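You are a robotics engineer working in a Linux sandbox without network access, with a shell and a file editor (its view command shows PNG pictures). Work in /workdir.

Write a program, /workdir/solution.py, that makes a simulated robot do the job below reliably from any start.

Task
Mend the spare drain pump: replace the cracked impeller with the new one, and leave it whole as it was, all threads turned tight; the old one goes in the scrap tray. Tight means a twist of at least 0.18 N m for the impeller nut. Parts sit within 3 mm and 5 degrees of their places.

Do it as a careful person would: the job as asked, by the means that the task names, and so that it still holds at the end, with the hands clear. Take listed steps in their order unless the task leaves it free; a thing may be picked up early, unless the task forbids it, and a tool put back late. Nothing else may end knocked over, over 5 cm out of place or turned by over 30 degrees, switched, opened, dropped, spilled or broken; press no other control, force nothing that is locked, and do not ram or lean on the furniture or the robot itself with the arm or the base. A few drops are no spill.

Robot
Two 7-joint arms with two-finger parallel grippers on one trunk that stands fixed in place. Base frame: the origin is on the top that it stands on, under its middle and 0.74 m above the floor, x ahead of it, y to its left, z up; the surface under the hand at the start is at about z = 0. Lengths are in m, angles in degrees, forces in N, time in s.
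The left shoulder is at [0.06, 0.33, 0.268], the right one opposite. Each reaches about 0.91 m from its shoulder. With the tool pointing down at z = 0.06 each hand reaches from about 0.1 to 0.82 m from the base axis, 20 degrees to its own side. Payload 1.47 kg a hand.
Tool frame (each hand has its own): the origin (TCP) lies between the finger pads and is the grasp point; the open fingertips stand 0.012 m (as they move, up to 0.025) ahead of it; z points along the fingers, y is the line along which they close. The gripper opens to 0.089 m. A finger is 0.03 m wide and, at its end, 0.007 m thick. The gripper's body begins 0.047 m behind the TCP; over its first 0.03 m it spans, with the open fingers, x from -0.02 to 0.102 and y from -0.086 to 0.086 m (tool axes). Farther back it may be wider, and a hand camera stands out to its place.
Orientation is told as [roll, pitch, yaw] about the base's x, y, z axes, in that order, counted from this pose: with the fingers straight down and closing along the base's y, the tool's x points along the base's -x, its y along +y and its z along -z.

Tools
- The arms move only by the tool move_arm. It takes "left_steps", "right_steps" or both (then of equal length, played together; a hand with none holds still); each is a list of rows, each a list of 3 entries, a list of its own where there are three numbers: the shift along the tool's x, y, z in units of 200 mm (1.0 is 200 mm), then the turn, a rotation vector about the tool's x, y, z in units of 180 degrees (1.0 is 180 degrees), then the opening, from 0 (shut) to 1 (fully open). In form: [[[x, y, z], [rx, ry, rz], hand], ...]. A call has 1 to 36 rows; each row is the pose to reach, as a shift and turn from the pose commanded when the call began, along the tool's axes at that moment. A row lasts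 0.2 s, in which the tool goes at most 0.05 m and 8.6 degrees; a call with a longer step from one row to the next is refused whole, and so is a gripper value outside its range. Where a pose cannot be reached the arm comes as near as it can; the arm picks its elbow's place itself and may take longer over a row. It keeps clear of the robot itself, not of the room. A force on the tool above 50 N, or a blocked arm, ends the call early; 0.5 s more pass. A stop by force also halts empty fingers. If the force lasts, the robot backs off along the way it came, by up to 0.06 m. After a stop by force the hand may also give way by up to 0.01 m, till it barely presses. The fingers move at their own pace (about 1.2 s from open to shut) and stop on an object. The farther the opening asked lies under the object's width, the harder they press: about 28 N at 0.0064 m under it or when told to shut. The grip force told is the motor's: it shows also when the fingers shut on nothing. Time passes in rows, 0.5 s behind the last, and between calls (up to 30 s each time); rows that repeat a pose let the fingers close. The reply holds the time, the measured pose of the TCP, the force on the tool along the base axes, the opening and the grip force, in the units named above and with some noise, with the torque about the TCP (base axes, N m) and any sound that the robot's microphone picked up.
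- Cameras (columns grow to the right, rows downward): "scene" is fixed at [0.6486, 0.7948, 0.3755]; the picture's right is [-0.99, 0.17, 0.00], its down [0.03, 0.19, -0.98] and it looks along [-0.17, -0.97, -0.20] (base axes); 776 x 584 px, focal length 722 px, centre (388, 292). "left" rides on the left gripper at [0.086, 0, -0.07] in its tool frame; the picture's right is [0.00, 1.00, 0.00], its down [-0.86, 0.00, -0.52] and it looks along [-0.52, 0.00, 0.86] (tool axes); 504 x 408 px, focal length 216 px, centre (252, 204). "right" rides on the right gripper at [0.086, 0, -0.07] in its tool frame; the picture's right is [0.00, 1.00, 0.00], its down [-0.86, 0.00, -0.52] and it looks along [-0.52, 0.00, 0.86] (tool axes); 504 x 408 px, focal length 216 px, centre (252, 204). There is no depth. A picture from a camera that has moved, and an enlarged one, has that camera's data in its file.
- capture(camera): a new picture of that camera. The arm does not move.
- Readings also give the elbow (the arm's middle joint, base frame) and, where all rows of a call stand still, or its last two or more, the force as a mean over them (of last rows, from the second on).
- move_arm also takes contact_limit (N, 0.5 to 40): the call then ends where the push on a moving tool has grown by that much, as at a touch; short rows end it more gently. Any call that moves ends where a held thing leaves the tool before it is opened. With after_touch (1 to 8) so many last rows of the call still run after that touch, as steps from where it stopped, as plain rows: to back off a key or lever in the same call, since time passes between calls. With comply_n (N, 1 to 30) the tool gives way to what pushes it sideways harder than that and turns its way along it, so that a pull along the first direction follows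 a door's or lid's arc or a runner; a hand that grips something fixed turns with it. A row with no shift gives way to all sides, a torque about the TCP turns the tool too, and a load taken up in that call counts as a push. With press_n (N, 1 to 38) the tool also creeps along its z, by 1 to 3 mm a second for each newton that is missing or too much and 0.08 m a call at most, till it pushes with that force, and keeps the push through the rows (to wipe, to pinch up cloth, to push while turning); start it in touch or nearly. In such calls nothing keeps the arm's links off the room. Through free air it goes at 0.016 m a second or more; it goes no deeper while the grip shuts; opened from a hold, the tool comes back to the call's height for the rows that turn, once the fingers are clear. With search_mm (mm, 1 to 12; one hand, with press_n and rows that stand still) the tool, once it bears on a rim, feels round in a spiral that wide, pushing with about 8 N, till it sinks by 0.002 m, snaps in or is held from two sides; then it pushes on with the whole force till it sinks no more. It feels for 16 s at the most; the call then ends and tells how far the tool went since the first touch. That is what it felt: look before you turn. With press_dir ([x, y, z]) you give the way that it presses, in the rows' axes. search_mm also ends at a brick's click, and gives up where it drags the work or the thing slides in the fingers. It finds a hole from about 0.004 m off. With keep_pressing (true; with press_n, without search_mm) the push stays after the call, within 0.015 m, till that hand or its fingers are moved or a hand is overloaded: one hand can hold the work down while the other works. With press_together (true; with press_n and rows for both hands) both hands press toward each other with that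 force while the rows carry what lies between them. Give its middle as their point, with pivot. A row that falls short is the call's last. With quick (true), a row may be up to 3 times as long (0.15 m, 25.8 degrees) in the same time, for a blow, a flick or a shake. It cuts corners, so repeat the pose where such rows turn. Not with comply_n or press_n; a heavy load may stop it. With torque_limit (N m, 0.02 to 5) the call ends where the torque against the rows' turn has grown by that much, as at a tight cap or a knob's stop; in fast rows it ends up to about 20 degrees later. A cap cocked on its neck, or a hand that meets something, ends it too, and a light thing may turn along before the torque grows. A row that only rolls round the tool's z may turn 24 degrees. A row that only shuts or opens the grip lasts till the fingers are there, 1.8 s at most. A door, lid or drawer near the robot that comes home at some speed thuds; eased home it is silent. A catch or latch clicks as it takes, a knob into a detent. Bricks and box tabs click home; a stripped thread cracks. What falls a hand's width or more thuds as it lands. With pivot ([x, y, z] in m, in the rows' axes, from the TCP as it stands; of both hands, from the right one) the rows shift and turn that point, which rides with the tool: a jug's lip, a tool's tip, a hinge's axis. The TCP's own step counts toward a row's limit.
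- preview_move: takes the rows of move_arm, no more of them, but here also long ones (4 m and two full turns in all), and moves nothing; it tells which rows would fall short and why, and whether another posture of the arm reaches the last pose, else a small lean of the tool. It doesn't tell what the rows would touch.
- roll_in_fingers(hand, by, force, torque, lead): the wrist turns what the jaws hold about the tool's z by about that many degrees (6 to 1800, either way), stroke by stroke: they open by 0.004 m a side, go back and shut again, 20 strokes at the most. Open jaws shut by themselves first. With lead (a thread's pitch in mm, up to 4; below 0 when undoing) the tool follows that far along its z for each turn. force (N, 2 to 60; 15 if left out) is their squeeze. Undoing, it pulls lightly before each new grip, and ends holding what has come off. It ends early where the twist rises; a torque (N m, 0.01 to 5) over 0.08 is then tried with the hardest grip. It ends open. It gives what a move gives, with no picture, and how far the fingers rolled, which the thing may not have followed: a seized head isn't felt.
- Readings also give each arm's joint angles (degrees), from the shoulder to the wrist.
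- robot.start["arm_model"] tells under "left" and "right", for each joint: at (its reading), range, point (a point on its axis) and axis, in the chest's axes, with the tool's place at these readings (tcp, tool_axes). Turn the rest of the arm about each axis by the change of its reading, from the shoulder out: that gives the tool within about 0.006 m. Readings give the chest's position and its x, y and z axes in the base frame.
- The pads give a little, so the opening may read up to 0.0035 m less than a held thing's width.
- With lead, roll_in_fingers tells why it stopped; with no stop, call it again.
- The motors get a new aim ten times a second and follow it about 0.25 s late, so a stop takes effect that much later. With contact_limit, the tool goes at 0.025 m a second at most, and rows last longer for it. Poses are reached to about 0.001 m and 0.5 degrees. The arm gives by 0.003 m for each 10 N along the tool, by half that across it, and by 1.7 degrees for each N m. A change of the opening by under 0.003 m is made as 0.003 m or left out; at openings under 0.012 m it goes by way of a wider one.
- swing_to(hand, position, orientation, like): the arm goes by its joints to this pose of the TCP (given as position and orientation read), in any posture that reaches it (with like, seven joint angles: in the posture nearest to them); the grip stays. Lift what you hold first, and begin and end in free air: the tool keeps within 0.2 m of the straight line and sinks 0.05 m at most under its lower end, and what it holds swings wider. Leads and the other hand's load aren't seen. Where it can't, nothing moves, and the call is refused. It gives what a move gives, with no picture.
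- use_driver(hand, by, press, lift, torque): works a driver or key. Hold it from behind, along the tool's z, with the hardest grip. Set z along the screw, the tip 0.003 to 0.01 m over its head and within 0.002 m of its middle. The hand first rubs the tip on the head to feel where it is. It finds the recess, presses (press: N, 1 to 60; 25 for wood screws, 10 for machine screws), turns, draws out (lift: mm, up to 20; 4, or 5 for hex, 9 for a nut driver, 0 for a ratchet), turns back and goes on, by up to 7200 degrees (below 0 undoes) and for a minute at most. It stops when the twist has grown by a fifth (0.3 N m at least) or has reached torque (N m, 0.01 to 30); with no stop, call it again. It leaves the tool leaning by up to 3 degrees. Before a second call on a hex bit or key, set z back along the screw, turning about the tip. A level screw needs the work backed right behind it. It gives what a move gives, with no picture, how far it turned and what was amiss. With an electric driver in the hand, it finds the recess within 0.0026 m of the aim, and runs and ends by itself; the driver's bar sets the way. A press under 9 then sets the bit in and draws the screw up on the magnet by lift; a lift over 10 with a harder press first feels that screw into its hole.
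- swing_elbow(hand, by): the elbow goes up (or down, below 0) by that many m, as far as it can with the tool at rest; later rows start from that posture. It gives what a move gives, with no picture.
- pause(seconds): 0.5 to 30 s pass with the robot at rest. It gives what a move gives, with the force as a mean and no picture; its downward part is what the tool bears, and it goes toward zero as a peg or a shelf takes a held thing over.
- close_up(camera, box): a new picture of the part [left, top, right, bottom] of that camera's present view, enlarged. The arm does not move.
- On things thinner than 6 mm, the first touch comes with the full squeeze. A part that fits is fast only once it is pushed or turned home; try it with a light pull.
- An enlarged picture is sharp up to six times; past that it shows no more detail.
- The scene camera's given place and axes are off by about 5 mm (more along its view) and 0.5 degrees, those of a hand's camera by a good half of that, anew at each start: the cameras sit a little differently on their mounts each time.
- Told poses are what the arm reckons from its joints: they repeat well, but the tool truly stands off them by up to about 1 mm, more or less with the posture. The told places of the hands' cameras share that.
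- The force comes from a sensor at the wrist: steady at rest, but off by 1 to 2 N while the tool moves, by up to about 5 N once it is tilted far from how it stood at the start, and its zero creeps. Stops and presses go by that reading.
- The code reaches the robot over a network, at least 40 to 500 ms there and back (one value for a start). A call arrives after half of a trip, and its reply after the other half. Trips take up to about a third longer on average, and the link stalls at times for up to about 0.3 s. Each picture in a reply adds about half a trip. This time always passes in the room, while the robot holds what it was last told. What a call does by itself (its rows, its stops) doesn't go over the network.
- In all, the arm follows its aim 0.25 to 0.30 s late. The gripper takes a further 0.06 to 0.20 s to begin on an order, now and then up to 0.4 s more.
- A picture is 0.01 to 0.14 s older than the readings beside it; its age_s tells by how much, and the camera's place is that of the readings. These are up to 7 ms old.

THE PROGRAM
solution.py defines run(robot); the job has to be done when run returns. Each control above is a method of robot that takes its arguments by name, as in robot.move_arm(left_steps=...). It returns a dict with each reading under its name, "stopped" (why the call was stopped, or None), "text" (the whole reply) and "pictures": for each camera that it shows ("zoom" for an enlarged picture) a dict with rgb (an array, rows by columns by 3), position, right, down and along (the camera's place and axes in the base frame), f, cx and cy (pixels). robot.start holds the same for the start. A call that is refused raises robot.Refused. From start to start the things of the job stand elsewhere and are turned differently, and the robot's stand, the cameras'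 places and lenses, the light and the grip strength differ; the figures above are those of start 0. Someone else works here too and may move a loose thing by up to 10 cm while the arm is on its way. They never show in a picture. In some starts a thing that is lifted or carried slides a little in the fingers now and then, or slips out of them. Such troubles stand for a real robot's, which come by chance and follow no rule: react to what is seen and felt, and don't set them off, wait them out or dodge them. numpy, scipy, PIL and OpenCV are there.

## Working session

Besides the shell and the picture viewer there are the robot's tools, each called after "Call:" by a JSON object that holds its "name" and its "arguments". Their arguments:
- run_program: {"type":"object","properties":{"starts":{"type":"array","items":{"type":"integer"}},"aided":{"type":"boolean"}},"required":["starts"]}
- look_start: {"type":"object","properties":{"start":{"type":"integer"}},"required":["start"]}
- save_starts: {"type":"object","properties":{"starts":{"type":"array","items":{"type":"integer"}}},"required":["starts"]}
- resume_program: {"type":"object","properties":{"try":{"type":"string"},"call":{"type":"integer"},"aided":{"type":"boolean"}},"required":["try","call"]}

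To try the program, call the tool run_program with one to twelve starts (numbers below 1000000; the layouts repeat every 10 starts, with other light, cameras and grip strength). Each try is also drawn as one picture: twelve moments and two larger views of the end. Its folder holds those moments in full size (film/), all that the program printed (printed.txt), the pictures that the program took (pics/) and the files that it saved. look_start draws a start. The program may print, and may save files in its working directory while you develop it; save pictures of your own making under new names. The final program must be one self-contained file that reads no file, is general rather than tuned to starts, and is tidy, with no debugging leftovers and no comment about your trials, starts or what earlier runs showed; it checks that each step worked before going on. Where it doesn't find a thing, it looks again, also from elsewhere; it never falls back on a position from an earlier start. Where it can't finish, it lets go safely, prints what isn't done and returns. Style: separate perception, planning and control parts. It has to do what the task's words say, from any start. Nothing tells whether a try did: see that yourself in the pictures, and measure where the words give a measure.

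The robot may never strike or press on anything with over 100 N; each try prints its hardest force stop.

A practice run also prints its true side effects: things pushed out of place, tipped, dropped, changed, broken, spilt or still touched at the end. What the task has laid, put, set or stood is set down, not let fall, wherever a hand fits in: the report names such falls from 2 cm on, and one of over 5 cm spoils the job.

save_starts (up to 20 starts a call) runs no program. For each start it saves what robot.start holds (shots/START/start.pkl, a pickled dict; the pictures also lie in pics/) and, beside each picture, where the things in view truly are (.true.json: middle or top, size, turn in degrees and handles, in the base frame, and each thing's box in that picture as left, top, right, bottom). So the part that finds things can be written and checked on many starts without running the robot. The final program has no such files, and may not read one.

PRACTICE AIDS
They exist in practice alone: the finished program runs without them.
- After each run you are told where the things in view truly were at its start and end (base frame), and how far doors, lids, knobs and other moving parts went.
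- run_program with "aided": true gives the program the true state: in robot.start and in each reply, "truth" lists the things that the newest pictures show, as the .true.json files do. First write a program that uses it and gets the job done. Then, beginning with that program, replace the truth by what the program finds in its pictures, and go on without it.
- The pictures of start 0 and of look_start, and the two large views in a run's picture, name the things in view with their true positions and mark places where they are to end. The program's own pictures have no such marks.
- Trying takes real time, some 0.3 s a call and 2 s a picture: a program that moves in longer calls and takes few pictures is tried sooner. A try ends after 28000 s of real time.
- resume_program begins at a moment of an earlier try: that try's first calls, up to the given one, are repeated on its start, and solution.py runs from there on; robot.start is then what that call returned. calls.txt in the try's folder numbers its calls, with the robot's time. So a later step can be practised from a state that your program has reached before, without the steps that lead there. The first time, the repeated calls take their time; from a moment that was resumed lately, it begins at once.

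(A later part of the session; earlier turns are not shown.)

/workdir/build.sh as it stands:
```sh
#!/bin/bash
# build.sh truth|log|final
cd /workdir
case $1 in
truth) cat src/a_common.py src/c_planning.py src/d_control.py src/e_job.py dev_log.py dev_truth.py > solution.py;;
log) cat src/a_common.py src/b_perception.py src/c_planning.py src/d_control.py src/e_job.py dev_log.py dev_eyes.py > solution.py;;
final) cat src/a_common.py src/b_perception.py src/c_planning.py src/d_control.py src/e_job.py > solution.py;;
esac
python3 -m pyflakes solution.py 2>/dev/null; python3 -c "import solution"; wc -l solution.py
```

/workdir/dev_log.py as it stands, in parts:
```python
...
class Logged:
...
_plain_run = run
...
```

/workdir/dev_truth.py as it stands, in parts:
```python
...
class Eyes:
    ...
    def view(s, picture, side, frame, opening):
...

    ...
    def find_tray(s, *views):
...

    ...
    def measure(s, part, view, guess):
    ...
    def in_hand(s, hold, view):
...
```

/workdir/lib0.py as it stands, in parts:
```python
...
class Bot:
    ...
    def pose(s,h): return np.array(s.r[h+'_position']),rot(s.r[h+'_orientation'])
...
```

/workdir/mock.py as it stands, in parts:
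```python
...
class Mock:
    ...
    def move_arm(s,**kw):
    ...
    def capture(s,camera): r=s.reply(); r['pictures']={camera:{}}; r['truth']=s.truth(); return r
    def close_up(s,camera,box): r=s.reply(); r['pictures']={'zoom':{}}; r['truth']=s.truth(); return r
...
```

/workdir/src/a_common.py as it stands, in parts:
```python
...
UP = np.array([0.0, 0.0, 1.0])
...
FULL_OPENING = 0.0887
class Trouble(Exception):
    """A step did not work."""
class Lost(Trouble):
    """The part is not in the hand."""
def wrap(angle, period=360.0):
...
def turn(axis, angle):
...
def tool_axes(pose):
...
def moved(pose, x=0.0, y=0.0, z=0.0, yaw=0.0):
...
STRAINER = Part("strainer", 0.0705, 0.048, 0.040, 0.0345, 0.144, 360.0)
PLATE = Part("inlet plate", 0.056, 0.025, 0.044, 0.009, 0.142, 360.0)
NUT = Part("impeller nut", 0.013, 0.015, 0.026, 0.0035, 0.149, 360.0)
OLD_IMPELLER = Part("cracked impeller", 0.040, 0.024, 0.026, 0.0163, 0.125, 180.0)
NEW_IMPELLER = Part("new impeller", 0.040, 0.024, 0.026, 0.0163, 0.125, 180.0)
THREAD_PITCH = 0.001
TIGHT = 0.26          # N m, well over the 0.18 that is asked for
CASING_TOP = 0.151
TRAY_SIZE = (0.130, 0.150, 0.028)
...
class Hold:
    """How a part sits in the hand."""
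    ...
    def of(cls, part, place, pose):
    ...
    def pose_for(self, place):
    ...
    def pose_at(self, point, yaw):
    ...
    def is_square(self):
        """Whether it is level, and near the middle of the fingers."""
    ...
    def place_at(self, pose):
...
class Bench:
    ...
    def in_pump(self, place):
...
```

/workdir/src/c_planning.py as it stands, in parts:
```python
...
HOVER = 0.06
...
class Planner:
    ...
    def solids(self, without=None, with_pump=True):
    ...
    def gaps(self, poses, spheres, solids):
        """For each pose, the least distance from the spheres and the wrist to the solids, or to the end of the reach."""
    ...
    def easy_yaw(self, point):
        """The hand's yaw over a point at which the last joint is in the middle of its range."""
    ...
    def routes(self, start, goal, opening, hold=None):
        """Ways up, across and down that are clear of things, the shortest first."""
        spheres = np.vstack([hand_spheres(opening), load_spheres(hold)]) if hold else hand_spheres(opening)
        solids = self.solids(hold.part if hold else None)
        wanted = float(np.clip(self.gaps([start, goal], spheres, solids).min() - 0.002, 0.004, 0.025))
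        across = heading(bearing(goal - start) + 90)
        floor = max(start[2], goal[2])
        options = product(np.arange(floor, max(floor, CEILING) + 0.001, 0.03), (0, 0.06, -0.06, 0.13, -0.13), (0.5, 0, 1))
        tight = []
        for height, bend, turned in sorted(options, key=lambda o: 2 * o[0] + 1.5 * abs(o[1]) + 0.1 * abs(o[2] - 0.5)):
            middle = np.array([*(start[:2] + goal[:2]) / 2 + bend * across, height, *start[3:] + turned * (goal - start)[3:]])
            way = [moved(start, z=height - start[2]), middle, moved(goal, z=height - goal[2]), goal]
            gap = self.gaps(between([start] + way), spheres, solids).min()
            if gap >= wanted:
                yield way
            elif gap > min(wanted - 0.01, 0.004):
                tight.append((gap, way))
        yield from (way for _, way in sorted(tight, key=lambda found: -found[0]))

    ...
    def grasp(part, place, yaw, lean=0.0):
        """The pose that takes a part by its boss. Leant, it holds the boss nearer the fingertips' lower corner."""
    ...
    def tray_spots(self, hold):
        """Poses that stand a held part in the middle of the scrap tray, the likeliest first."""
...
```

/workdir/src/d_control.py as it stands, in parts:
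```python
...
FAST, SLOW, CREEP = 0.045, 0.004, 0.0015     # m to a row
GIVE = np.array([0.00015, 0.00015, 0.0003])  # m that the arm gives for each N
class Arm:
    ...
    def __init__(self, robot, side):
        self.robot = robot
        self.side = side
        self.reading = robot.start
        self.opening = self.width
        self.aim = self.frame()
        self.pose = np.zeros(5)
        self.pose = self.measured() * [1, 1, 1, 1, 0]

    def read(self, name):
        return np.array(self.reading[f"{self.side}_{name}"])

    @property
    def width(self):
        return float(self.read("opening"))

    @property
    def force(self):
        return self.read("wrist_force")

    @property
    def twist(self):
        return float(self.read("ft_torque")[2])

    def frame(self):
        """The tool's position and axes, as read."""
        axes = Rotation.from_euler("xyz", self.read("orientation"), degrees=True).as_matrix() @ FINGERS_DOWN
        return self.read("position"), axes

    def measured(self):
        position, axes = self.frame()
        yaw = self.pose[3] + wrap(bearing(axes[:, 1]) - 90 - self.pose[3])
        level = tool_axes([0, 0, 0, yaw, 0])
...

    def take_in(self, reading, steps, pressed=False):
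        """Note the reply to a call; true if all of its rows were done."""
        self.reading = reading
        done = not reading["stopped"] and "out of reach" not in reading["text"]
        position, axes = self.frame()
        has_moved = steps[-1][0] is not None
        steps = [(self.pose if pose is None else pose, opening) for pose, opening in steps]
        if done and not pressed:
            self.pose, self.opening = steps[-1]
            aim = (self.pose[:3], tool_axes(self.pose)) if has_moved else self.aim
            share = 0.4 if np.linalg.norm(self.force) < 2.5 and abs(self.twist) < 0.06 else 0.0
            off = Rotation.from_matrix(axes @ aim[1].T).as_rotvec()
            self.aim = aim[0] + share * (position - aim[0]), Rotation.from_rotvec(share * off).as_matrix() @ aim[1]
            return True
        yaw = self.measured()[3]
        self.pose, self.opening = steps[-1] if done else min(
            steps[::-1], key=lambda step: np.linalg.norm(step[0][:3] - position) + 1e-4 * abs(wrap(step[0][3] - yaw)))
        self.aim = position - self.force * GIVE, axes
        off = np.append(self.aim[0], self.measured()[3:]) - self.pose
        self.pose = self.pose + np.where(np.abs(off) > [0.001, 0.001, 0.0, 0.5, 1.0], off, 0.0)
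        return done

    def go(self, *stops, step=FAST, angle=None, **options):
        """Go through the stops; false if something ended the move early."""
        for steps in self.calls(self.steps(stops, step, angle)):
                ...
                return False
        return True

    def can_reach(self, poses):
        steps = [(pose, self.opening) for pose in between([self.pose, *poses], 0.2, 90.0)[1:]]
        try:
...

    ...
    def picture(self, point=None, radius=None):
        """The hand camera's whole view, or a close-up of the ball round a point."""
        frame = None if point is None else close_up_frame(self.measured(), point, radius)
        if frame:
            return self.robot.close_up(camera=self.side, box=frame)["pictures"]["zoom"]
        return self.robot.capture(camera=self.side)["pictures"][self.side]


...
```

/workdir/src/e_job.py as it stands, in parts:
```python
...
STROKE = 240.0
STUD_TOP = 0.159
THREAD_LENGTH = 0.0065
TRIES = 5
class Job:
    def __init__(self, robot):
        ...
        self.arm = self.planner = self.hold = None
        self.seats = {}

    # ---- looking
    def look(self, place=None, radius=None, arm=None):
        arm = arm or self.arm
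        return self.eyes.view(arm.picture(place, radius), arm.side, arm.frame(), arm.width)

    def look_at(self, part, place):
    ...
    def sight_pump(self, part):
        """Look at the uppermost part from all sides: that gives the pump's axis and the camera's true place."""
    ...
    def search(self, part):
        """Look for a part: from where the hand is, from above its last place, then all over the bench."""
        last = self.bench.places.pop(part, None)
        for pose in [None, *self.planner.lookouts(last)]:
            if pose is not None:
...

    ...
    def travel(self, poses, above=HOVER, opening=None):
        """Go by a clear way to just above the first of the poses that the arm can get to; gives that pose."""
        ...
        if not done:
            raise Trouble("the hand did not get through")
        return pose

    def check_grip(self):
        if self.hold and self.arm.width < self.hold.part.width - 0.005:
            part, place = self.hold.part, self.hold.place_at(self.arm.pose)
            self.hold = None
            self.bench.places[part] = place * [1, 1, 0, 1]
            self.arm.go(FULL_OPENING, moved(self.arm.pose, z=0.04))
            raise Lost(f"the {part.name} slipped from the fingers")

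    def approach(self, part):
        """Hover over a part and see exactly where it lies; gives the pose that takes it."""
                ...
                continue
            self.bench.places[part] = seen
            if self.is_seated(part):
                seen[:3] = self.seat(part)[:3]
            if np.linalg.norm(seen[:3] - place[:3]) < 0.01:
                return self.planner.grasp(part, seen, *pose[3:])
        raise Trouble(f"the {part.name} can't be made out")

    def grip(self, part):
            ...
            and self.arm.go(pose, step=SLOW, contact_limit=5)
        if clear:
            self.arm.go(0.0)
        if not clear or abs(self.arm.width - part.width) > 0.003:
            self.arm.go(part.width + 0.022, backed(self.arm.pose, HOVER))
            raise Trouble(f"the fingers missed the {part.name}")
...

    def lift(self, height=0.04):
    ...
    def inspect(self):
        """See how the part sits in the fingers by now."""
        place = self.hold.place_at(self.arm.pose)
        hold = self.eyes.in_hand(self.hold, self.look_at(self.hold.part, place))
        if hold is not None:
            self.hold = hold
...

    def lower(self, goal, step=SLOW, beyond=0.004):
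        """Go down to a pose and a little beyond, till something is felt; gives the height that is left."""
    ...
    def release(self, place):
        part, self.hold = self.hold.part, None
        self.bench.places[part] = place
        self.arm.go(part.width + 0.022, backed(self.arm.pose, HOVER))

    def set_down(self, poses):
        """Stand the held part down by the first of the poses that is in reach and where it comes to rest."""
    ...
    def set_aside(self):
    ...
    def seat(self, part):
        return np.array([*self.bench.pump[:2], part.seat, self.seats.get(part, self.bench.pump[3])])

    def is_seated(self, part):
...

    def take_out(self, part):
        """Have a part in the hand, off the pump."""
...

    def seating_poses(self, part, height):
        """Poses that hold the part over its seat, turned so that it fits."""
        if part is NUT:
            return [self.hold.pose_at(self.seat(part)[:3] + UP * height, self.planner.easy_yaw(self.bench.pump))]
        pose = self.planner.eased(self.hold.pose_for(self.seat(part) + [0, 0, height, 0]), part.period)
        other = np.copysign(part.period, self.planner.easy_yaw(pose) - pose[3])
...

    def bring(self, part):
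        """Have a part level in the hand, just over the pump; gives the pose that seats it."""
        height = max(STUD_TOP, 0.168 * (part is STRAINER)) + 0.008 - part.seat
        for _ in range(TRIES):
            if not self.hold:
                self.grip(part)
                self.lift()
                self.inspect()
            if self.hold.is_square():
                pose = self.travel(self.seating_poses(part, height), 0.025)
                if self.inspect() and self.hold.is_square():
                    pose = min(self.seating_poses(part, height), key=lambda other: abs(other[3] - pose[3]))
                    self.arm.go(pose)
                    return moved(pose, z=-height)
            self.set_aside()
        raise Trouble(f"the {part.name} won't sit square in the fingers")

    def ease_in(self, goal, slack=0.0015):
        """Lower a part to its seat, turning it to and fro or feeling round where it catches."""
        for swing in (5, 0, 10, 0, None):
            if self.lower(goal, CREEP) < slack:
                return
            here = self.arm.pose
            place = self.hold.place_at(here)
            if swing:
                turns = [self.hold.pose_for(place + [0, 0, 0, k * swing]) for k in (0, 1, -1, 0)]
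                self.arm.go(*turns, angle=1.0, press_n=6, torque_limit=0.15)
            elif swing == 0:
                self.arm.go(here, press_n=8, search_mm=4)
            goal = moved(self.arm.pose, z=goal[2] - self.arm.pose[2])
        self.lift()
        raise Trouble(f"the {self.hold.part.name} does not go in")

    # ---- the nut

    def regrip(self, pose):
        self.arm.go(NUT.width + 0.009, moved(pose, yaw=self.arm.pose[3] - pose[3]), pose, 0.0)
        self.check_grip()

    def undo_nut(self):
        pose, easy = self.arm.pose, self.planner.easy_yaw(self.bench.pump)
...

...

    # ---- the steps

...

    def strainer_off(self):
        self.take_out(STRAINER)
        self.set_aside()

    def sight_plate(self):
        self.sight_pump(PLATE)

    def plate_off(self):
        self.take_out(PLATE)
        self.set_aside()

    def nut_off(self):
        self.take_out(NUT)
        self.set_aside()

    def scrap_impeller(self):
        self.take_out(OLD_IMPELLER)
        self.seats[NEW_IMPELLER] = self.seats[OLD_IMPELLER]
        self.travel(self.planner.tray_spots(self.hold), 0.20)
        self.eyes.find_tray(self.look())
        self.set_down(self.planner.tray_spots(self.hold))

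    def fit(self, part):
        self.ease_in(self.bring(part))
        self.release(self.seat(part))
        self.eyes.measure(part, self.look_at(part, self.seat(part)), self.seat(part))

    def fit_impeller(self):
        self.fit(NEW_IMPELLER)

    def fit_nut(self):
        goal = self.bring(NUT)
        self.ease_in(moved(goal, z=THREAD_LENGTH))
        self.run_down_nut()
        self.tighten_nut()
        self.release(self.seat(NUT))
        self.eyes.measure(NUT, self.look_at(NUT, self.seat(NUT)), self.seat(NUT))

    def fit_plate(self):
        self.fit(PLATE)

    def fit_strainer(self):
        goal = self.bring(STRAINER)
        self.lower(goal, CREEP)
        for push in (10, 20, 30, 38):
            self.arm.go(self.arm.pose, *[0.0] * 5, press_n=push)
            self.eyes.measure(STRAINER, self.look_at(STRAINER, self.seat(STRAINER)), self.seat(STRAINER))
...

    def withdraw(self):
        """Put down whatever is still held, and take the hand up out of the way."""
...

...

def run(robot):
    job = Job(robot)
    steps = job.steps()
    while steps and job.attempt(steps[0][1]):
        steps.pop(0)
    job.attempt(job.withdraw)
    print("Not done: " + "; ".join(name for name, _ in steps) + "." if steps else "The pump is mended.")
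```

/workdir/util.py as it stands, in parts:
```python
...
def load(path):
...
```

```bash
cd /workdir && cat runs/*/printed.txt | grep -o -h -E "stopped in row [0-9]+ \([a-z]+ hand\): .{0,230}" | sed -e 's/row [0-9]*//' -e 's/left hand\|right hand//' | cut -c1-200 | sort | uniq -c | sort -rn | head -12; grep -h -E "search" runs/019_*/printed.txt | sed -e 's/ q [-0-9 ]* ez [0-9.]*//' | cut -c1-330 | head -8; for s in 1 2 3 4 8 9; do awk '/=== fit_impeller/,/=== fit_nut/' runs/019_start$s/printed.txt | grep -E "lower|ease_in" | sed -e 's/ q [-0-9 ]* ez [0-9.]*//' -e 's/<[^ ]*//' | cut -c1-150; echo; done
```

```text
     57 stopped in  (): the force on the tool changed by as much as was asked; the commanded pose now li
     20 stopped in  (): the force on the tool changed by as much as was asked; the commanded pose now l
     11 stopped in  (): the torque grew by the amount asked; the commanded pose is now the measured one
      3 stopped in  (): the held thing left the tool; the commanded pose is now the measured one
      2 stopped in  (): the force on the tool changed by as much as was asked; the commanded pose now lies on the row's line, as far along as the tool got ["left joints allow a turn about the tool's z of: [31
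      2 stopped in  (): the force on the tool changed by as much as was asked; the commanded pose now lies on the row's line, as far along as the tool got ["left joints allow a turn about the tool's z of: [18
      1 stopped in  (): the torque grew by the amount asked; the 
      1 stopped in  (): the force on the tool passed its limit a ['stops so far: 1, the hardest at 50 N']
      1 stopped in  (): the force on the tool changed by as much as was asked; the commanded pose now lies on the row's line, as far along as the tool got ["left joints allow a turn about the tool's z of: [27
      1 stopped in  (): it sank and bears again, or is held from two sides; the commanded pose is now th the left tool went since the first touch: [0.0002, 0.0012, -0.007]
      1 stopped in  (): it sank and bears again, or is held from two sides; the commanded pose is now th the left tool went since the first touch: [-0.0029, -0.0004, -0.0152]
162 307.2 l ease_in<fit<fit_impeller 2 press_n=8 search_=4 p 0.1276 0.0803 0.166 o -1.5 -3.5 28.2 F 0.2 0.5 1.3 Tz 0.01 w 0.0269 | stopped in row 2 (left hand): it sank and bears again, or is held from two sides; the commanded pose is now th the left tool went since the first touch: [-0.0029, -0.0004, -0.0152]
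144 277.9 l ease_in<fit<fit_impeller 2 press_n=8 search_=4 p 0.13 0.0304 0.1657 o -0.3 0.8 72.5 F -0.2 0.1 0.9 Tz -0.01 w 0.0268 | stopped in row 2 (left hand): it sank and bears again, or is held from two sides; the commanded pose is now th the left tool went since the first touch: [0.0002, 0.0012, -0.007]
143 294.8 l lower 7 contact=4 p 0.4459 0.3453 0.0436 o 0.0 -12.2 -177.9 F -0.5 -0.2 0.6 Tz -0.02 w 0.0272 | stopped in row 6 (left hand): the force on
158 324.4 l lower 31 contact=4 p 0.1299 0.0804 0.1667 o 0.2 0.1 108.0 F -0.5 0.1 0.3 Tz 0.01 w 0.0272 | stopped in row 31 (left hand): the force on th

144 265.7 l lower 7 contact=4 p 0.2806 0.1049 0.043 o 0.2 -11.9 134.3 F 0.8 1.2 -0.1 Tz 0.05 w 0.0269 | stopped in row 6 (left hand): the force on the
159 289.3 l lower 31 contact=4 p 0.1309 0.0803 0.1972 o 0.3 0.0 26.1 F -0.7 0.6 0.2 Tz 0.01 w 0.0269 | stopped in row 10 (left hand): the force on the
160 296.9 l ease_in 22 press_n=6 torque_=0.15 p 0.1305 0.0807 0.1867 o -0.2 0.3 26.3 F -4.3 -0.2 2.0 Tz 0.03 w 0.0269 | 
161 298.2 l lower 17 contact=4 p 0.1312 0.0804 0.1858 o 0.1 0.3 26.7 F -2.8 0.7 0.0 Tz 0.01 w 0.0269 | stopped in row 3 (left hand): the force on the 
162 307.2 l ease_in 2 press_n=8 search_=4 p 0.1276 0.0803 0.166 o -1.5 -3.5 28.2 F 0.2 0.5 1.3 Tz 0.01 w 0.0269 | stopped in row 2 (left hand): it san
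163 308.6 l lower 3 contact=4 p 0.1276 0.0798 0.166 o -0.1 -3.4 28.0 F 0.8 -0.4 0.6 Tz 0.0 w 0.0269 | stopped in row 3 (left hand): the force on the t

153 242.2 l lower 7 contact=4 p 0.5421 0.3449 0.0437 o 0.1 -19.9 -178.3 F -0.4 -0.2 0.5 Tz 0.02 w 0.0273 | stopped in row 7 (left hand): the force on 
168 267.6 l lower 31 contact=4 p 0.1307 0.0807 0.1654 o -0.1 -0.1 68.0 F -0.5 0.3 0.6 Tz 0.01 w 0.0273 | stopped in row 31 (left hand): the force on t

142 286.7 l lower 31 contact=4 p 0.1302 0.0302 0.1657 o -0.1 0.0 117.0 F -0.3 0.5 0.3 Tz 0.0 w 0.0272 | stopped in row 30 (left hand): the force on th

141 268.5 l lower 31 contact=4 p 0.1296 0.0291 0.1863 o 0.1 0.0 72.8 F 0.0 0.7 -0.2 Tz 0.01 w 0.0268 | stopped in row 17 (left hand): the force on the
142 273.4 l ease_in 22 press_n=6 torque_=0.15 p 0.1303 0.0292 0.1736 o 0.3 0.1 71.9 F 0.0 0.4 -0.3 Tz 0.0 w 0.0268 | stopped in row 15 (left hand): th
143 274.7 l lower 8 contact=4 p 0.13 0.0292 0.1736 o -0.1 -0.3 71.9 F 0.4 -0.1 -0.3 Tz 0.01 w 0.0268 | stopped in row 3 (left hand): the force on the 
144 277.9 l ease_in 2 press_n=8 search_=4 p 0.13 0.0304 0.1657 o -0.3 0.8 72.5 F -0.2 0.1 0.9 Tz -0.01 w 0.0268 | stopped in row 2 (left hand): it san
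145 279.3 l lower 3 contact=4 p 0.1301 0.0301 0.1658 o -0.1 0.4 72.5 F -0.1 0.1 0.5 Tz 0.0 w 0.0268 | stopped in row 3 (left hand): the force on the t

145 295.2 l lower 7 contact=4 p 0.2805 0.06 0.0428 o 0.0 -12.1 -111.0 F -0.2 -0.2 0.8 Tz 0.02 w 0.0272 | stopped in row 7 (left hand): the force on th
161 324.8 l lower 31 contact=4 p 0.1306 0.0795 0.1856 o 0.0 -0.1 172.3 F 0.1 0.1 -0.1 Tz 0.0 w 0.0268 | stopped in row 17 (left hand): the force on th
162 330.1 l ease_in 22 press_n=6 torque_=0.15 p 0.1302 0.0798 0.1663 o 0.1 0.3 172.1 F -1.4 0.0 4.2 Tz 0.0 w 0.0268 | 
163 331.6 l lower 3 contact=4 p 0.1302 0.0799 0.1663 o 0.0 0.2 172.2 F 0.4 0.3 0.2 Tz 0.01 w 0.0268 | stopped in row 3 (left hand): the force on the t
```

```bash
cd /workdir && for s in 1 2 3 4 7 8 9; do echo "s$s: $(grep 'truth cracked' runs/019_start$s/printed.txt | head -1 | cut -c7-70) | $(awk '/=== fit_impeller/,/=== fit_nut/' runs/019_start$s/printed.txt | grep 'truth new' | tail -2 | cut -c25-70 | tr '\n' '|')"; done; python3 - <<'EOF'
import pickle,glob
for s in (1,2,3,4,7,8,9):
    V=pickle.load(open(f'/workdir/runs/019_start{s}/views.pkl','rb'))
    out=[]
    for v in V:
        for t in v['truth'] or []:
            if t['name']=='new impeller' and abs(t['centre'][2]-0.137)<0.002: out.append((v['n'],t['yaw']))
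    print(s,out)
EOF
```

```text
s1: truth cracked impeller [0.13, 0.08, 0.137] -90.0 tilt 0 [0.125,  |  [0.131, 0.081, 0.205] -90.0 tilt 0 [0.193, 0.| [0.13, 0.08, 0.137] -90.0 tilt 0 [0.125, 0.14|
s2: truth cracked impeller [0.13, 0.08, 0.137] -90.0 tilt 0 [0.125,  |  [0.132, 0.081, 0.204] 91.0 tilt 0 [0.191, 0.2| [0.13, 0.08, 0.137] 90.0 tilt 0 [0.125, 0.149|
s3: truth cracked impeller [0.13, 0.08, 0.137] -90.0 tilt 0 [0.125,  |  [0.128, 0.079, 0.203] -90.0 tilt 0 [0.191, 0.| [0.13, 0.08, 0.137] -90.0 tilt 0 [0.125, 0.14|
s4: truth cracked impeller [0.13, 0.03, 0.137] -90.0 tilt 0 [0.125,  |  [0.13, 0.029, 0.203] -90.0 tilt 0 [0.191, 0.2| [0.13, 0.03, 0.137] -90.0 tilt 0 [0.125, 0.14|
s7: truth cracked impeller [0.13, 0.08, 0.137] -90.0 tilt 0 [0.125,  |  [0.131, 0.079, 0.203] 89.0 tilt 0 [0.191, 0.2| [0.13, 0.08, 0.137] 90.0 tilt 0 [0.125, 0.149|
s8: truth cracked impeller [0.13, 0.03, 0.137] -90.0 tilt 0 [0.125,  |  [0.13, 0.028, 0.203] 89.0 tilt 0 [0.191, 0.21| [0.13, 0.03, 0.137] 87.0 tilt 0 [0.125, 0.149|
s9: truth cracked impeller [0.13, 0.08, 0.137] -90.0 tilt 0 [0.125,  |  [0.131, 0.08, 0.204] -91.0 tilt 0 [0.192, 0.2| [0.13, 0.08, 0.137] -90.0 tilt 0 [0.125, 0.14|
1 [(160, -90.0), (163, -90.0), (169, -90.0), (172, -90.0)]
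2 [(165, 90.0), (168, 90.0), (174, 90.0), (177, 90.0)]
3 [(170, -90.0), (173, -90.0), (179, -90.0), (182, -90.0)]
4 [(144, -90.0), (147, -90.0), (153, -90.0), (156, -90.0)]
7 [(147, 90.0), (150, 90.0), (156, 90.0), (160, 90.0), (186, 86.0), (189, 86.0), (195, 86.0), (198, 86.0), (202, 86.0), (205, 86.0), (211, 86.0), (214, 86.0), (218, 86.0), (220, 86.0), (222, 86.0), (224, 86.0), (227, 86.0)]
8 [(147, 87.0), (150, 87.0), (156, 87.0), (159, 87.0)]
9 [(165, -90.0), (168, -90.0), (174, -90.0), (177, -90.0)]
```

```bash
cd /workdir && python3 - <<'EOF'
import re
def sub(path, old, new, count=1):
    s=open(path).read()
    assert old in s, (path, old[:60])
    open(path,'w').write(s.replace(old,new,count))

# ---- planning
sub('src/c_planning.py','''        solids = self.solids(hold.part if hold else None)
        wanted =''','''        solids = self.solids(hold.part if hold else None)
        rise = [moved(start, z=z) for z in np.arange(0, 0.1, 0.01)]
        start = rise[int(np.argmax(self.gaps(rise, spheres, solids) > 0.006))]
        wanted =''')

# ---- control
sub('src/d_control.py','''        self.reading = robot.start
        self.opening = self.width
''','''        self.reading = robot.start
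        self.heard = ""
        self.opening = self.width
''')
sub('src/d_control.py','''        self.reading = reading
        done = not''','''        self.note(reading)
        done = not''')
sub('src/d_control.py','''    def read(self, name):
''','''    def note(self, reading):
        self.reading = reading
        self.heard += "".join(line for line in reading["text"].splitlines() if line.startswith("heard"))
        return reading

    def read(self, name):
''')
sub('src/d_control.py','''        self.aim = position - self.force * GIVE, axes
        off = np.append(self.aim[0], self.measured()[3:]) - self.pose
''','''        self.aim = position - self.force * GIVE * (not reading["stopped"]), axes
        off = self.measured() - self.pose
''')
sub('src/d_control.py','''        if frame:
            return self.robot.close_up(camera=self.side, box=frame)["pictures"]["zoom"]
        return self.robot.capture(camera=self.side)["pictures"][self.side]
''','''        if frame:
            return self.note(self.robot.close_up(camera=self.side, box=frame))["pictures"]["zoom"]
        return self.note(self.robot.capture(camera=self.side))["pictures"][self.side]
''')
sub('src/d_control.py','''    def can_reach(self, poses):
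''','''    def relax(self):
        """Stop pushing on whatever the hand bears on."""
        for _ in range(3):
            if np.linalg.norm(self.force) > 4.0:
                self.go(np.append(self.measured()[:3], self.pose[3:]), step=SLOW)

    def can_reach(self, poses):
''')
EOF
grep -h "heard" runs/012_start3/printed.txt runs/016_start5/printed.txt | head -3 | cut -c1-300; python3 - <<'EOF'
import pickle
s=pickle.load(open('/workdir/shots/3/start.pkl','rb'))
print(s.keys())
EOF
grep -h -o "heard.*" runs/019_*/printed.txt | sort | uniq -c; grep -n -B1 -A3 "limit a" runs/*/printed.txt | cut -c1-250 | head
```

```text
dict_keys(['stopped', 'text', 'time_s', 'left_position', 'left_orientation', 'left_wrist_force', 'left_ft_torque', 'left_opening', 'left_finger_force', 'left_joint angles', 'left_elbow', 'right_position', 'right_orientation', 'right_wrist_force', 'right_ft_torque', 'right_opening', 'right_finger_force', 'right_joint angles', 'right_elbow', 'chest position', 'chest axes', 'pictures', 'arm_model'])
     10 heard: pop
      1 heard: snap
      1 heard: thud, thud
runs/014_start5/printed.txt-3-move t 298.1 [0.2507, 0.2003, 0.2504] [-0.1, -0.3, 179.9] F [0.0, 0.1, -0.6] T [-0.03, 0.0, 0.01] o 0.0257 27.8 q [47, -52, -9, 153, -7, 79, 42]  
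runs/014_start5/printed.txt:4:move t 300.4 [0.2449, 0.181, 0.0592] [0.0, -0.5, 179.7] F [0.3, 0.1, -0.3] T [-0.03, 0.04, 0.01] o 0.0257 28.2 q [47, -28, -11, 174, -9, 33, 44] stopped in row 8 (left hand): the force on the tool passed its limit a ['st
runs/014_start5/printed.txt-5-move t 301.4 [0.2451, 0.1809, 0.0592] [-0.1, -0.4, 179.7] F [-0.2, 0.4, 0.5] T [-0.07, 0.01, 0.0] o 0.0257 27.5 q [47, -28, -11, 174, -9, 33, 44] stopped in row 2 h ['stops so far: 1, the hardest at 50 N']
runs/014_start5/printed.txt-6-move t 302.6 [0.2451, 0.1809, 0.0592] [-0.1, -0.4, 179.7] F [0.0, 0.1, 0.1] T [-0.03, -0.01, 0.01] o 0.0397 0.1 q [47, -28, -11, 174, -9, 33, 44]  ['stops so far: 1, the hardest at 50 N']
runs/014_start5/printed.txt-7-move t 304.7 [0.2451, 0.1798, 0.2499] [0.0, -0.4, 179.7] F [0.2, 0.2, 0.1] T [-0.04, 0.02, 0.01] o 0.0397 0.1 q [48, -50, -7, 152, -5, 77, 44]  ['stops so far: 1, the hardest at 50 N']
```

```bash
cd /workdir && python3 - <<'EOF'
s=open('src/d_control.py').read()
a=s.index('    def take_in('); b=s.index('    def go(self')
s=s[:a]+'''    def take_in(self, reading, steps, pressed):
        """Note the reply to a call, and where the arm aims after it; true if all of its rows were done."""
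        stopped = self.note(reading)["stopped"] or "out of reach" * ("out of reach" in reading["text"])
        position, axes = self.frame()
        has_moved = steps[-1][0] is not None
        steps = [(self.pose if pose is None else pose, opening) for pose, opening in steps]
        yaw = self.measured()[3]
        self.pose, self.opening = steps[-1] if not stopped else min(
            steps[::-1], key=lambda step: np.linalg.norm(step[0][:3] - position) + 1e-4 * abs(wrap(step[0][3] - yaw)))
        if "row's line" in stopped:
            self.pose = moved(self.pose, z=position[2] - self.pose[2])
        elif stopped or pressed:
            self.aim = position - self.force * GIVE * (not stopped), axes
            off = self.measured() - self.pose
            self.pose = self.pose + np.where(np.abs(off) > [0.001, 0.001, 0.0, 0.5, 1.0], off, 0.0)
            return not stopped
        aim = (self.pose[:3], tool_axes(self.pose)) if has_moved else self.aim
        share = 0.4 if not stopped and np.linalg.norm(self.force) < 2.5 and abs(self.twist) < 0.06 else 0.0
        off = Rotation.from_matrix(axes @ aim[1].T).as_rotvec()
        self.aim = aim[0] + share * (position - aim[0]), Rotation.from_rotvec(share * off).as_matrix() @ aim[1]
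        return not stopped

'''+s[b:]
open('src/d_control.py','w').write(s)

s=open('src/e_job.py').read()
def sub(old,new):
    global s
    assert old in s, old[:70]
    s=s.replace(old,new,1)
def cut(a,b,new):
    global s
    i=s.index(a); j=s.index(b,i); s=s[:i]+new+s[j:]

sub('''        self.seats = {}
''','''        self.seats, self.lost_at = {}, {}
''')
sub('''        return self.eyes.view(arm.picture(place, radius), arm.side, arm.frame(), arm.width)
''','''        picture = arm.picture(place, radius)
        return self.eyes.view(picture, arm.side, arm.frame(), arm.width)
''')
sub('''        last = self.bench.places.pop(part, None)
''','''        last = self.lost_at[part] = self.bench.places.pop(part, self.lost_at.get(part))
''')
cut('    def check_grip(self):','    def approach(','''    def check_grip(self):
        if self.hold and self.arm.has_let_go(self.hold.part.width):
            part = self.hold.part
            self.lost_at[part], self.hold = self.hold.place_at(self.arm.pose), None
            self.arm.go(FULL_OPENING, moved(self.arm.pose, z=0.04))
            raise Lost(f"the {part.name} slipped from the fingers")

''')
sub('''            self.bench.places[part] = seen
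            if self.is_seated(part):
                seen[:3] = self.seat(part)[:3]
''','''            self.bench.places[part] = seen
            if self.is_seated(part):
                seen[:3] = self.seat(part)[:3]
            elif self.is_on_stud(part):
                seen[:2] = self.bench.pump[:2]
''')
sub('''        hold = self.eyes.in_hand(self.hold, self.look_at(self.hold.part, place))
''','''        view = self.look_at(self.hold.part, place)
        self.check_grip()
        hold = self.eyes.in_hand(self.hold, view)
''')
sub('''        part, self.hold = self.hold.part, None
        self.bench.places[part] = place
''','''        self.arm.relax()
        part, self.hold = self.hold.part, None
        self.bench.places[part] = place
''')
cut('    def take_out(self, part):','    def seating_poses(','''    def is_on_stud(self, part):
        place = self.bench.places[part]
        return part is NUT and self.bench.in_pump(place) and np.linalg.norm(place[:2] - self.bench.pump[:2]) < 0.004

    def take(self, part):
        """Have a part in the hand, clear of what it stood on."""
        if self.hold:
            return
        self.grip(part)
        if part is NUT and np.linalg.norm(self.arm.pose[:2] - self.bench.pump[:2]) < 0.004:
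            self.undo_nut()
        self.lift()
        self.inspect()

    def find(self, part):
        """Where a part is, unless it is in the hand."""
        if not self.hold and part not in self.bench.places:
            self.search(part)
        return self.bench.places.get(part)

    def remove(self, part):
        """Have a part off the pump, standing on the bare top."""
        place = self.find(part)
        if place is None or place[2] > 0.002:
            self.take(part)
            self.set_aside()

''')
cut('    def bring(self, part):','    # ---- the steps','''    def bring(self, part):
        """Have a part level in the hand, just over the pump; gives the pose that seats it."""
        height = max(STUD_TOP, 0.168 * (part is STRAINER)) + 0.008 - part.seat
        for _ in range(TRIES):
            self.take(part)
            if self.hold.is_square():
                pose = self.travel(self.seating_poses(part, height), 0.025)
                if self.inspect() and self.hold.is_square():
                    pose = min(self.seating_poses(part, height), key=lambda other: abs(other[3] - pose[3]))
                    self.arm.go(pose)
                    return moved(pose, z=-height)
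            self.set_aside()
        raise Trouble(f"the {part.name} won't sit square in the fingers")

    def feel_round(self, goal):
        """Feel for the opening under the part; gives the goal, shifted to where the part has got."""
        self.arm.go(self.arm.pose, press_n=8, search_mm=4)
        self.check_grip()
        position, axes = self.arm.frame()
        middle = position + axes @ self.hold.offset
        pose = self.hold.pose_at(middle, self.arm.measured()[3])
        self.arm.go(pose, step=CREEP, angle=1.0)
        return moved(pose, z=goal[2] - pose[2])

    def wiggle(self, goal, swing):
        """Turn the part to and fro under a light push; gives the goal, turned as the part ends."""
        place = self.hold.place_at(self.arm.pose)
        turns = [self.hold.pose_for(place + [0, 0, 0, k * swing]) for k in (0, 1, -1, 0)]
        self.arm.go(*turns, angle=1.0, press_n=6, torque_limit=0.15)
        self.check_grip()
        return moved(self.arm.pose, z=goal[2] - self.arm.pose[2])

    def ease_in(self, goal, slack=0.004):
        """Lower a part to its seat, turning it to and fro or feeling round where it catches."""
        for swing in (5, 0, 10, 0):
            if self.lower(goal, CREEP) < slack:
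                return
            goal = self.wiggle(goal, swing) if swing else self.feel_round(goal)
        if self.lower(goal, CREEP) > slack:
            self.put_by(f"the {self.hold.part.name} does not go in")

    def put_by(self, reason):
        """Give up this try: the part is stood aside, to be taken afresh."""
        self.arm.relax()
        self.lift(HOVER)
        self.set_aside()
        raise Trouble(reason)

    def leave_seated(self, part):
        """Let go of a part and see that it sits in its place."""
        seat = self.seat(part)
        self.release(seat)
        for _ in range(2):
            seen = self.eyes.measure(part, self.look_at(part, seat), seat)
            if seen is not None:
                self.bench.places[part] = seen
                break
            self.arm.go(moved(self.arm.pose, z=0.02, yaw=np.copysign(70, self.planner.easy_yaw(seat) - self.arm.pose[3])))
        if not self.is_seated(part):
            raise Trouble(f"the {part.name} does not sit in its place")
        self.bench.places[part] = seat

    # ---- the nut

    def regrip(self, pose):
        self.arm.go(NUT.width + 0.009, moved(pose, yaw=self.arm.pose[3] - pose[3]), pose, 0.0)
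        self.check_grip()

    def is_nut_held_down(self, pose, turn_by=0.0):
        """Pull lightly on the nut, turning it meanwhile if need be; true if the thread holds it."""
        pulled = moved(pose, z=0.0027)
        self.arm.go(pulled, moved(pulled, yaw=turn_by))
        self.check_grip()
        return self.arm.force[2] - self.weight < -2.5

    def undo_nut(self):
        pose, easy = self.arm.pose, self.planner.easy_yaw(self.bench.pump)
        for _ in range(18):
            angle = easy + STROKE / 2 - pose[3]
            if not self.is_nut_held_down(pose, angle) and self.arm.go(moved(self.arm.pose, z=0.006), step=CREEP, contact_limit=5):
                return
            pose = moved(pose, z=THREAD_PITCH * angle / 360, yaw=angle - STROKE)
            self.regrip(pose)
        self.release(self.seat(NUT))
        raise Trouble("the nut does not come off")

    def start_nut(self):
        """Set the nut on the stud and turn it till the thread holds it."""
        goal = moved(self.bring(NUT), z=THREAD_LENGTH)
        for sense in (-1, 1, -1, 1, -1):
            self.lower(goal, CREEP)
            if sense > 0:
                self.arm.go(moved(self.arm.pose, yaw=STROKE))
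                goal = self.feel_round(moved(goal, yaw=STROKE))
                continue
            self.arm.go(moved(self.arm.pose, z=-0.0015), moved(self.arm.pose, z=-0.002, yaw=-STROKE), torque_limit=0.2)
            self.arm.relax()
            if self.is_nut_held_down(np.append(self.arm.measured()[:3], self.arm.pose[3:])):
                return
            goal = moved(goal, yaw=self.arm.pose[3] - goal[3])
        self.put_by("the nut does not take the thread")

    def run_down_nut(self):
        """Turn the nut down the stud, stroke by stroke, till it is tight; gives the turns that it took."""
        start = moved(self.planner.grasp(NUT, self.seat(NUT), self.planner.easy_yaw(self.bench.pump) + STROKE / 2), z=0.001)
        self.hold, turned = Hold.of(NUT, self.seat(NUT), start), STROKE
        while turned < 12 * 360:
            self.regrip(start)
            free = self.arm.go(moved(start, z=-0.0012), moved(start, z=-0.0018, yaw=-STROKE), torque_limit=0.2)
            turned += max(start[3] - self.arm.pose[3], 30)
            if (not free or self.arm.twist > 0.06 or turned > 6 * 360) and self.tighten_nut():
                return turned / 360
        self.release(self.seat(NUT))
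        raise Trouble("the nut does not get tight")

    def tighten_nut(self):
        """Turn on in small steps; true once the nut has taken the twist, false if it still runs free."""
        most = 0.0
        for count in range(12):
            self.arm.go(moved(self.arm.pose, yaw=-3), angle=1.5)
            most = max(most, self.arm.twist)
            if most > 1.6 * TIGHT or (count and most < 0.4 * TIGHT):
                break
        return most > 1.2 * TIGHT

''')
cut('    def strainer_off(self):','    def withdraw(self):','''    def strainer_off(self):
        self.remove(STRAINER)

    def sight_plate(self):
        self.sight_pump(PLATE)

    def plate_off(self):
        self.remove(PLATE)

    def nut_off(self):
        self.remove(NUT)

    def scrap_impeller(self):
        for _ in range(TRIES):
            place = self.find(OLD_IMPELLER)
            if place is not None and self.bench.in_tray(place):
                return
            self.take(OLD_IMPELLER)
            self.travel(self.planner.tray_spots(self.hold), 0.12)
            self.eyes.find_tray(self.look())
            self.set_down(self.planner.tray_spots(self.hold))
        raise Trouble("the cracked impeller is not in the tray")

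    def fit(self, part):
        self.ease_in(self.bring(part))
        self.arm.go(self.arm.pose, 0.0, 0.0, press_n=8)
        self.leave_seated(part)

    def fit_impeller(self):
        self.fit(NEW_IMPELLER)

    def fit_nut(self):
        self.start_nut()
        turns = self.run_down_nut()
        self.leave_seated(NUT)
        if turns < 4:
            raise Trouble("the nut got tight too soon")

    def fit_plate(self):
        self.fit(PLATE)

    def fit_strainer(self):
        self.ease_in(moved(self.bring(STRAINER), z=0.001))
        self.arm.heard = ""
        for push in (22, 30, 38):
            self.arm.go(self.arm.pose, *[0.0] * 5, press_n=push)
            if "snap" in self.arm.heard:
                break
        else:
            self.arm.go(moved(self.arm.pose, z=-46 * GIVE[2]), step=CREEP * 8)
        self.leave_seated(STRAINER)
        if "snap" not in self.arm.heard:
            raise Trouble("the strainer has not snapped home")

''')
sub('''            return [self.hold.pose_at(self.seat(part)[:3] + UP * height, self.planner.easy_yaw(self.bench.pump))]
''','''            return [self.hold.pose_at(self.seat(part)[:3] + UP * height, self.planner.easy_yaw(self.bench.pump) + STROKE / 2)]
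''')
sub('''self.seats.get(part, self.bench.pump[3])])''','''self.bench.pump[3]])''')
sub('''        self.seats, self.lost_at = {}, {}
''','''        self.lost_at = {}
        self.weight = 0.0
''')
sub('''        if clear:
            self.arm.go(0.0)
''','''        if clear:
            self.weight = self.arm.force[2]
            self.arm.go(0.0)
''')
open('src/e_job.py','w').write(s)

s=open('src/d_control.py').read()
sub('''    def frame(self):
''','''    def has_let_go(self, width):
        """Whether a thing of this width is gone from between the fingers."""
        return self.width < width - 0.004 or "left the tool" in (self.reading["stopped"] or "")

    def frame(self):
''')
open('src/d_control.py','w').write(s)

s=open('src/a_common.py').read()
sub('TIGHT = 0.26          # N m, well over the 0.18 that is asked for','TIGHT = 0.18          # N m')
s+='''
    def in_tray(self, place):
        inside = turn("z", -self.tray[3])[:2, :2] @ (place[:2] - self.tray[:2])
        return bool(np.all(np.abs(inside) < np.array(TRAY_SIZE[:2]) / 2 - 0.03)) and place[2] < 0.02
'''
open('src/a_common.py','w').write(s)

s=open('dev_log.py').read()
cut('def run(robot):\n    try:','\x00','') if False else None
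i=s.index('def run(robot):\n    try:')
s=s[:i]+'''def run(robot):
    import io, contextlib, traceback
    buf = io.StringIO(); logged = Logged(robot)
    try:
        with contextlib.redirect_stdout(buf):
            try:
                _plain_run(logged)
            except Exception:
                traceback.print_exc(file=buf); print('Trouble: CRASH', traceback.format_exc()[-300:])
    finally:
        _pickle.dump(_VIEWS, open('views.pkl', 'wb'))
        open('log.txt', 'w').write(buf.getvalue())
        step = last = ''
        for line in buf.getvalue().split('\\n'):
            if line.startswith('==='): step = line.split()[1]
            if line[:4].strip().isdigit(): n = line.split()[0]
            if line.startswith(('Trouble', 'Not done', 'The pump', '!!')) and line != last: print(step, n, line[:330]); last = line
'''
open('dev_log.py','w').write(s)
EOF
sed -i 's/printed.txt/log.txt/' lg.py; cat mock.py | head -70
```

```text
import sys, numpy as np, time, os
from scipy.spatial.transform import Rotation as R
import util, solution as S
class Refused(Exception): pass
class Mock:
    Refused=Refused
    def __init__(s,n):
        st=util.start(n); th=util.truth(n); s.th=th; s.t=0
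        s.p={h:np.array(st[h+'_position']) for h in('left','right')}
        s.R={h:R.from_euler('xyz',st[h+'_orientation'],degrees=True).as_matrix()@S.FINGERS_DOWN for h in s.p}
        s.w={h:0.0887 for h in s.p}; s.held=None; s.F=np.zeros(3); s.Tz=0; s.turns=6.3
        c=th['pump strainer']['centre']; y=th['pump strainer']['yaw']-90; s.c=np.array(c[:2])
        s.parts={p:np.array([c[0],c[1],p.seat,y]) for p in (S.STRAINER,S.PLATE,S.NUT,S.OLD_IMPELLER)}
        t=th['new impeller']; s.parts[S.NEW_IMPELLER]=np.array([*t['centre'][:2],0,t['yaw']-90])
        s.start=s.reply(); s.start['truth']=s.truth()
    def truth(s):
        out=[s.th[k] for k in ('scrap tray inside','drain pump leaflet')]
        for p,v in s.parts.items():
            c=v[:3]+[0,0,p.height/2]
            if p is S.PLATE: c[:2]+=0.0045*S.heading(v[3])
            out.append(dict(name=S.NAMES[p],centre=[round(float(a),3) for a in c],yaw=round(S.wrap(v[3]+90)),tilt=0,foot_top_z=[]))
        return out
    def reply(s,stopped=None):
        r=dict(time_s=round(s.t,1),stopped=stopped,text='',pictures={})
        for h in s.p:
            r[h+'_position']=[round(float(a),4) for a in s.p[h]]; r[h+'_orientation']=[round(float(a),1) for a in R.from_matrix(s.R[h]@S.FINGERS_DOWN).as_euler('xyz',degrees=True)]
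            r[h+'_wrist_force']=list(s.F); r[h+'_ft_torque']=[0,0,s.Tz]; r[h+'_opening']=s.w[h]; r[h+'_joint angles']=[0,0,0,0,0,0,-140]; r[h+'_elbow']=[0,0,0]
        return r
    def move_arm(s,**kw):
        s.F=np.zeros(3); s.Tz=0; s.t+=0.8
        for h in s.p:
            rows=kw.get(h+'_steps')
            if not rows: continue
            assert len(rows)<=36
            p0,R0=s.p[h].copy(),s.R[h].copy()
            last=p0.copy()
            for sh,rv,g in rows:
                p=p0+R0@np.array(sh)*0.2; Rn=R0@R.from_rotvec(np.array(rv)*np.pi).as_matrix()
                d=R.from_matrix(s.R[h].T@Rn).as_rotvec(degrees=True); dp=np.linalg.norm(p-last); last=p.copy()
                roll=dp<1e-4 and np.hypot(*d[:2])<0.2
                if dp>0.05 or np.linalg.norm(d)>(24 if roll else 8.6): raise Refused(f'step {dp} {d}')
                s.t+=0.2
                stop=None
                if s.held:
                    part,off,dy=s.held; pl=p+Rn@off; inp=np.linalg.norm(pl[:2]-s.c)<0.003
                    floor=part.seat if inp else 0
                    if part is S.NUT and inp and pl[2]<0.16:
                        if s.turns>0 or d[2]>1: s.turns+=d[2]/360
                        floor=part.seat+0.001*min(6.3,6.3-s.turns)
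                        if s.turns>0.1 and pl[2]>floor+0.001: s.F[2]=-5
                        if s.turns>6.3 and d[2]>0: s.Tz=0.3; stop='torque' if 'torque_limit' in kw else None
                    if pl[2]<floor or 'press_n' in kw:
                        p=p+[0,0,floor-pl[2]]; pl[2]=floor
                        if 'contact_limit' in kw: stop='touch'
                    s.parts[part]=np.array([*pl,S.bearing(Rn[:,1])-90+dy])
                s.p[h],s.R[h]=p,Rn
                w=g*0.0887
                if s.held and w>s.held[0].width: s.held=None
                if not s.held and w<0.01:
                    for part,v in s.parts.items():
                        if not s.held and np.linalg.norm(p+Rn[:,2]*0.024-v[:3]-[0,0,part.boss])<0.0085: s.held=(part,Rn.T@(v[:3]-p),v[3]-S.bearing(Rn[:,1])+90)
                s.w[h]=s.held[0].width if s.held else w
                if stop: return s.reply(stop)
        return s.reply()
    def preview_move(s,**kw): return dict(text='every row is in reach')
    def swing_to(s,hand,position,orientation,like):
        s.p[hand]=np.array(position); s.R[hand]=R.from_euler('xyz',orientation,degrees=True).as_matrix()@S.FINGERS_DOWN; return s.reply()
    def swing_elbow(s,**kw): return s.reply()
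    def capture(s,camera): r=s.reply(); r['pictures']={camera:{}}; r['truth']=s.truth(); return r
    def close_up(s,camera,box): r=s.reply(); r['pictures']={'zoom':{}}; r['truth']=s.truth(); return r
```

```bash
cd /workdir && python3 - <<'EOF'
s=open('src/e_job.py').read()
def sub(old,new):
    global s
    assert old in s, old[:70]
    s=s.replace(old,new,1)
def cut(a,b,new):
    global s
    i=s.index(a); j=s.index(b,i); s=s[:i]+new+s[j:]
sub('''        self.weight = 0.0
''','')
sub('''            self.weight = self.arm.force[2]
''','')
sub('self.arm.force[2] - self.weight < -2.5','self.arm.force[2] < -2.5')
sub('''            raise Trouble("the hand did not get through")
''','''            raise Trouble("the hand did not get through")
        self.arm.tare()
''')
cut('    def start_nut(self):','    def run_down_nut','''    def start_nut(self):
        """Set the nut on the stud and turn it till the thread holds it."""
        goal = moved(self.bring(NUT), z=THREAD_LENGTH)
        for count in range(3):
            if self.lower(goal, CREEP) > 0.002 or count:
                goal = self.feel_round(goal)
            place = self.hold.place_at(moved(self.arm.pose, z=-0.0018))
            self.arm.go(*[self.hold.pose_for(place - [0, 0, 0, angle]) for angle in np.linspace(0, STROKE, 33)], torque_limit=0.2)
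            if self.is_nut_held_down(np.append(self.arm.measured()[:3], self.arm.pose[3:])):
                return
            self.arm.go(moved(goal, z=0.008, yaw=self.arm.pose[3] - goal[3]), moved(goal, z=0.008))
        self.put_by("the nut does not take the thread")

''')
sub("free = self.arm.go(moved(start, z=-0.0012), moved(start, z=-0.0018, yaw=-STROKE), torque_limit=0.2)",
    "free = self.arm.go(moved(start, z=-0.0016), moved(start, z=-0.0016, yaw=-STROKE), torque_limit=0.2)")
sub('''        self.ease_in(moved(self.bring(STRAINER), z=0.001))
        self.arm.heard = ""
''','''        goal = self.bring(STRAINER)
        self.arm.heard = ""
        self.ease_in(goal)
''')
sub('''            self.set_down(self.planner.tray_spots(self.hold))
        raise''','''            self.set_down(self.planner.tray_spots(self.hold))
            self.search(OLD_IMPELLER)
        raise''')
open('src/e_job.py','w').write(s)

s=open('src/d_control.py').read()
sub('''        self.heard = ""
''','''        self.heard = ""
        self.tare()
''')
cut('''    @property
    def force''','    def has_let_go','''    @property
    def force(self):
        return self.read("wrist_force") - self.zero[:3]

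    @property
    def twist(self):
        return float(self.read("ft_torque")[2] - self.zero[5])

    def tare(self):
        """Take what the wrist feels now, in free air, as no load."""
        self.zero = np.append(self.read("wrist_force"), self.read("ft_torque"))

''')
open('src/d_control.py','w').write(s)
s=open('mock.py').read()
s=s.replace("stop='touch'","stop=\"touch row's line\"").replace("def move_arm(s,**kw):\n","def move_arm(s,**kw):\n        s.snap=kw.get('press_n',0)>25\n").replace("text='',pictures","text='heard: snap' if getattr(s,'snap',0) else '',pictures")
open('mock.py','w').write(s)
EOF
tail -5 mock.py; ./build.sh truth; for n in 0 3; do python3 mock.py $n | tail -5; done; grep -c . log.txt; grep "===" log.txt
```

```text
    def capture(s,camera): r=s.reply(); r['pictures']={camera:{}}; r['truth']=s.truth(); return r
    def close_up(s,camera,box): r=s.reply(); r['pictures']={'zoom':{}}; r['truth']=s.truth(); return r
os.chdir('/tmp')
for n in map(int,sys.argv[1:]):
    t=time.time(); m=Mock(n); S.run(m); print('robot time',m.t,'cpu',time.time()-t)
1141 solution.py
fit_nut 175 Trouble: the nut got tight too soon.
withdraw 313 Not done: tighten the nut; put back the inlet plate; put back the strainer.
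robot time 461.5999999999893 cpu 7.1760852336883545
fit_nut 193 Trouble: the nut got tight too soon.
withdraw 331 Not done: tighten the nut; put back the inlet plate; put back the strainer.
robot time 494.59999999998814 cpu 9.132257223129272grep: log.txt: No such file or directory
grep: log.txt: No such file or directory
```

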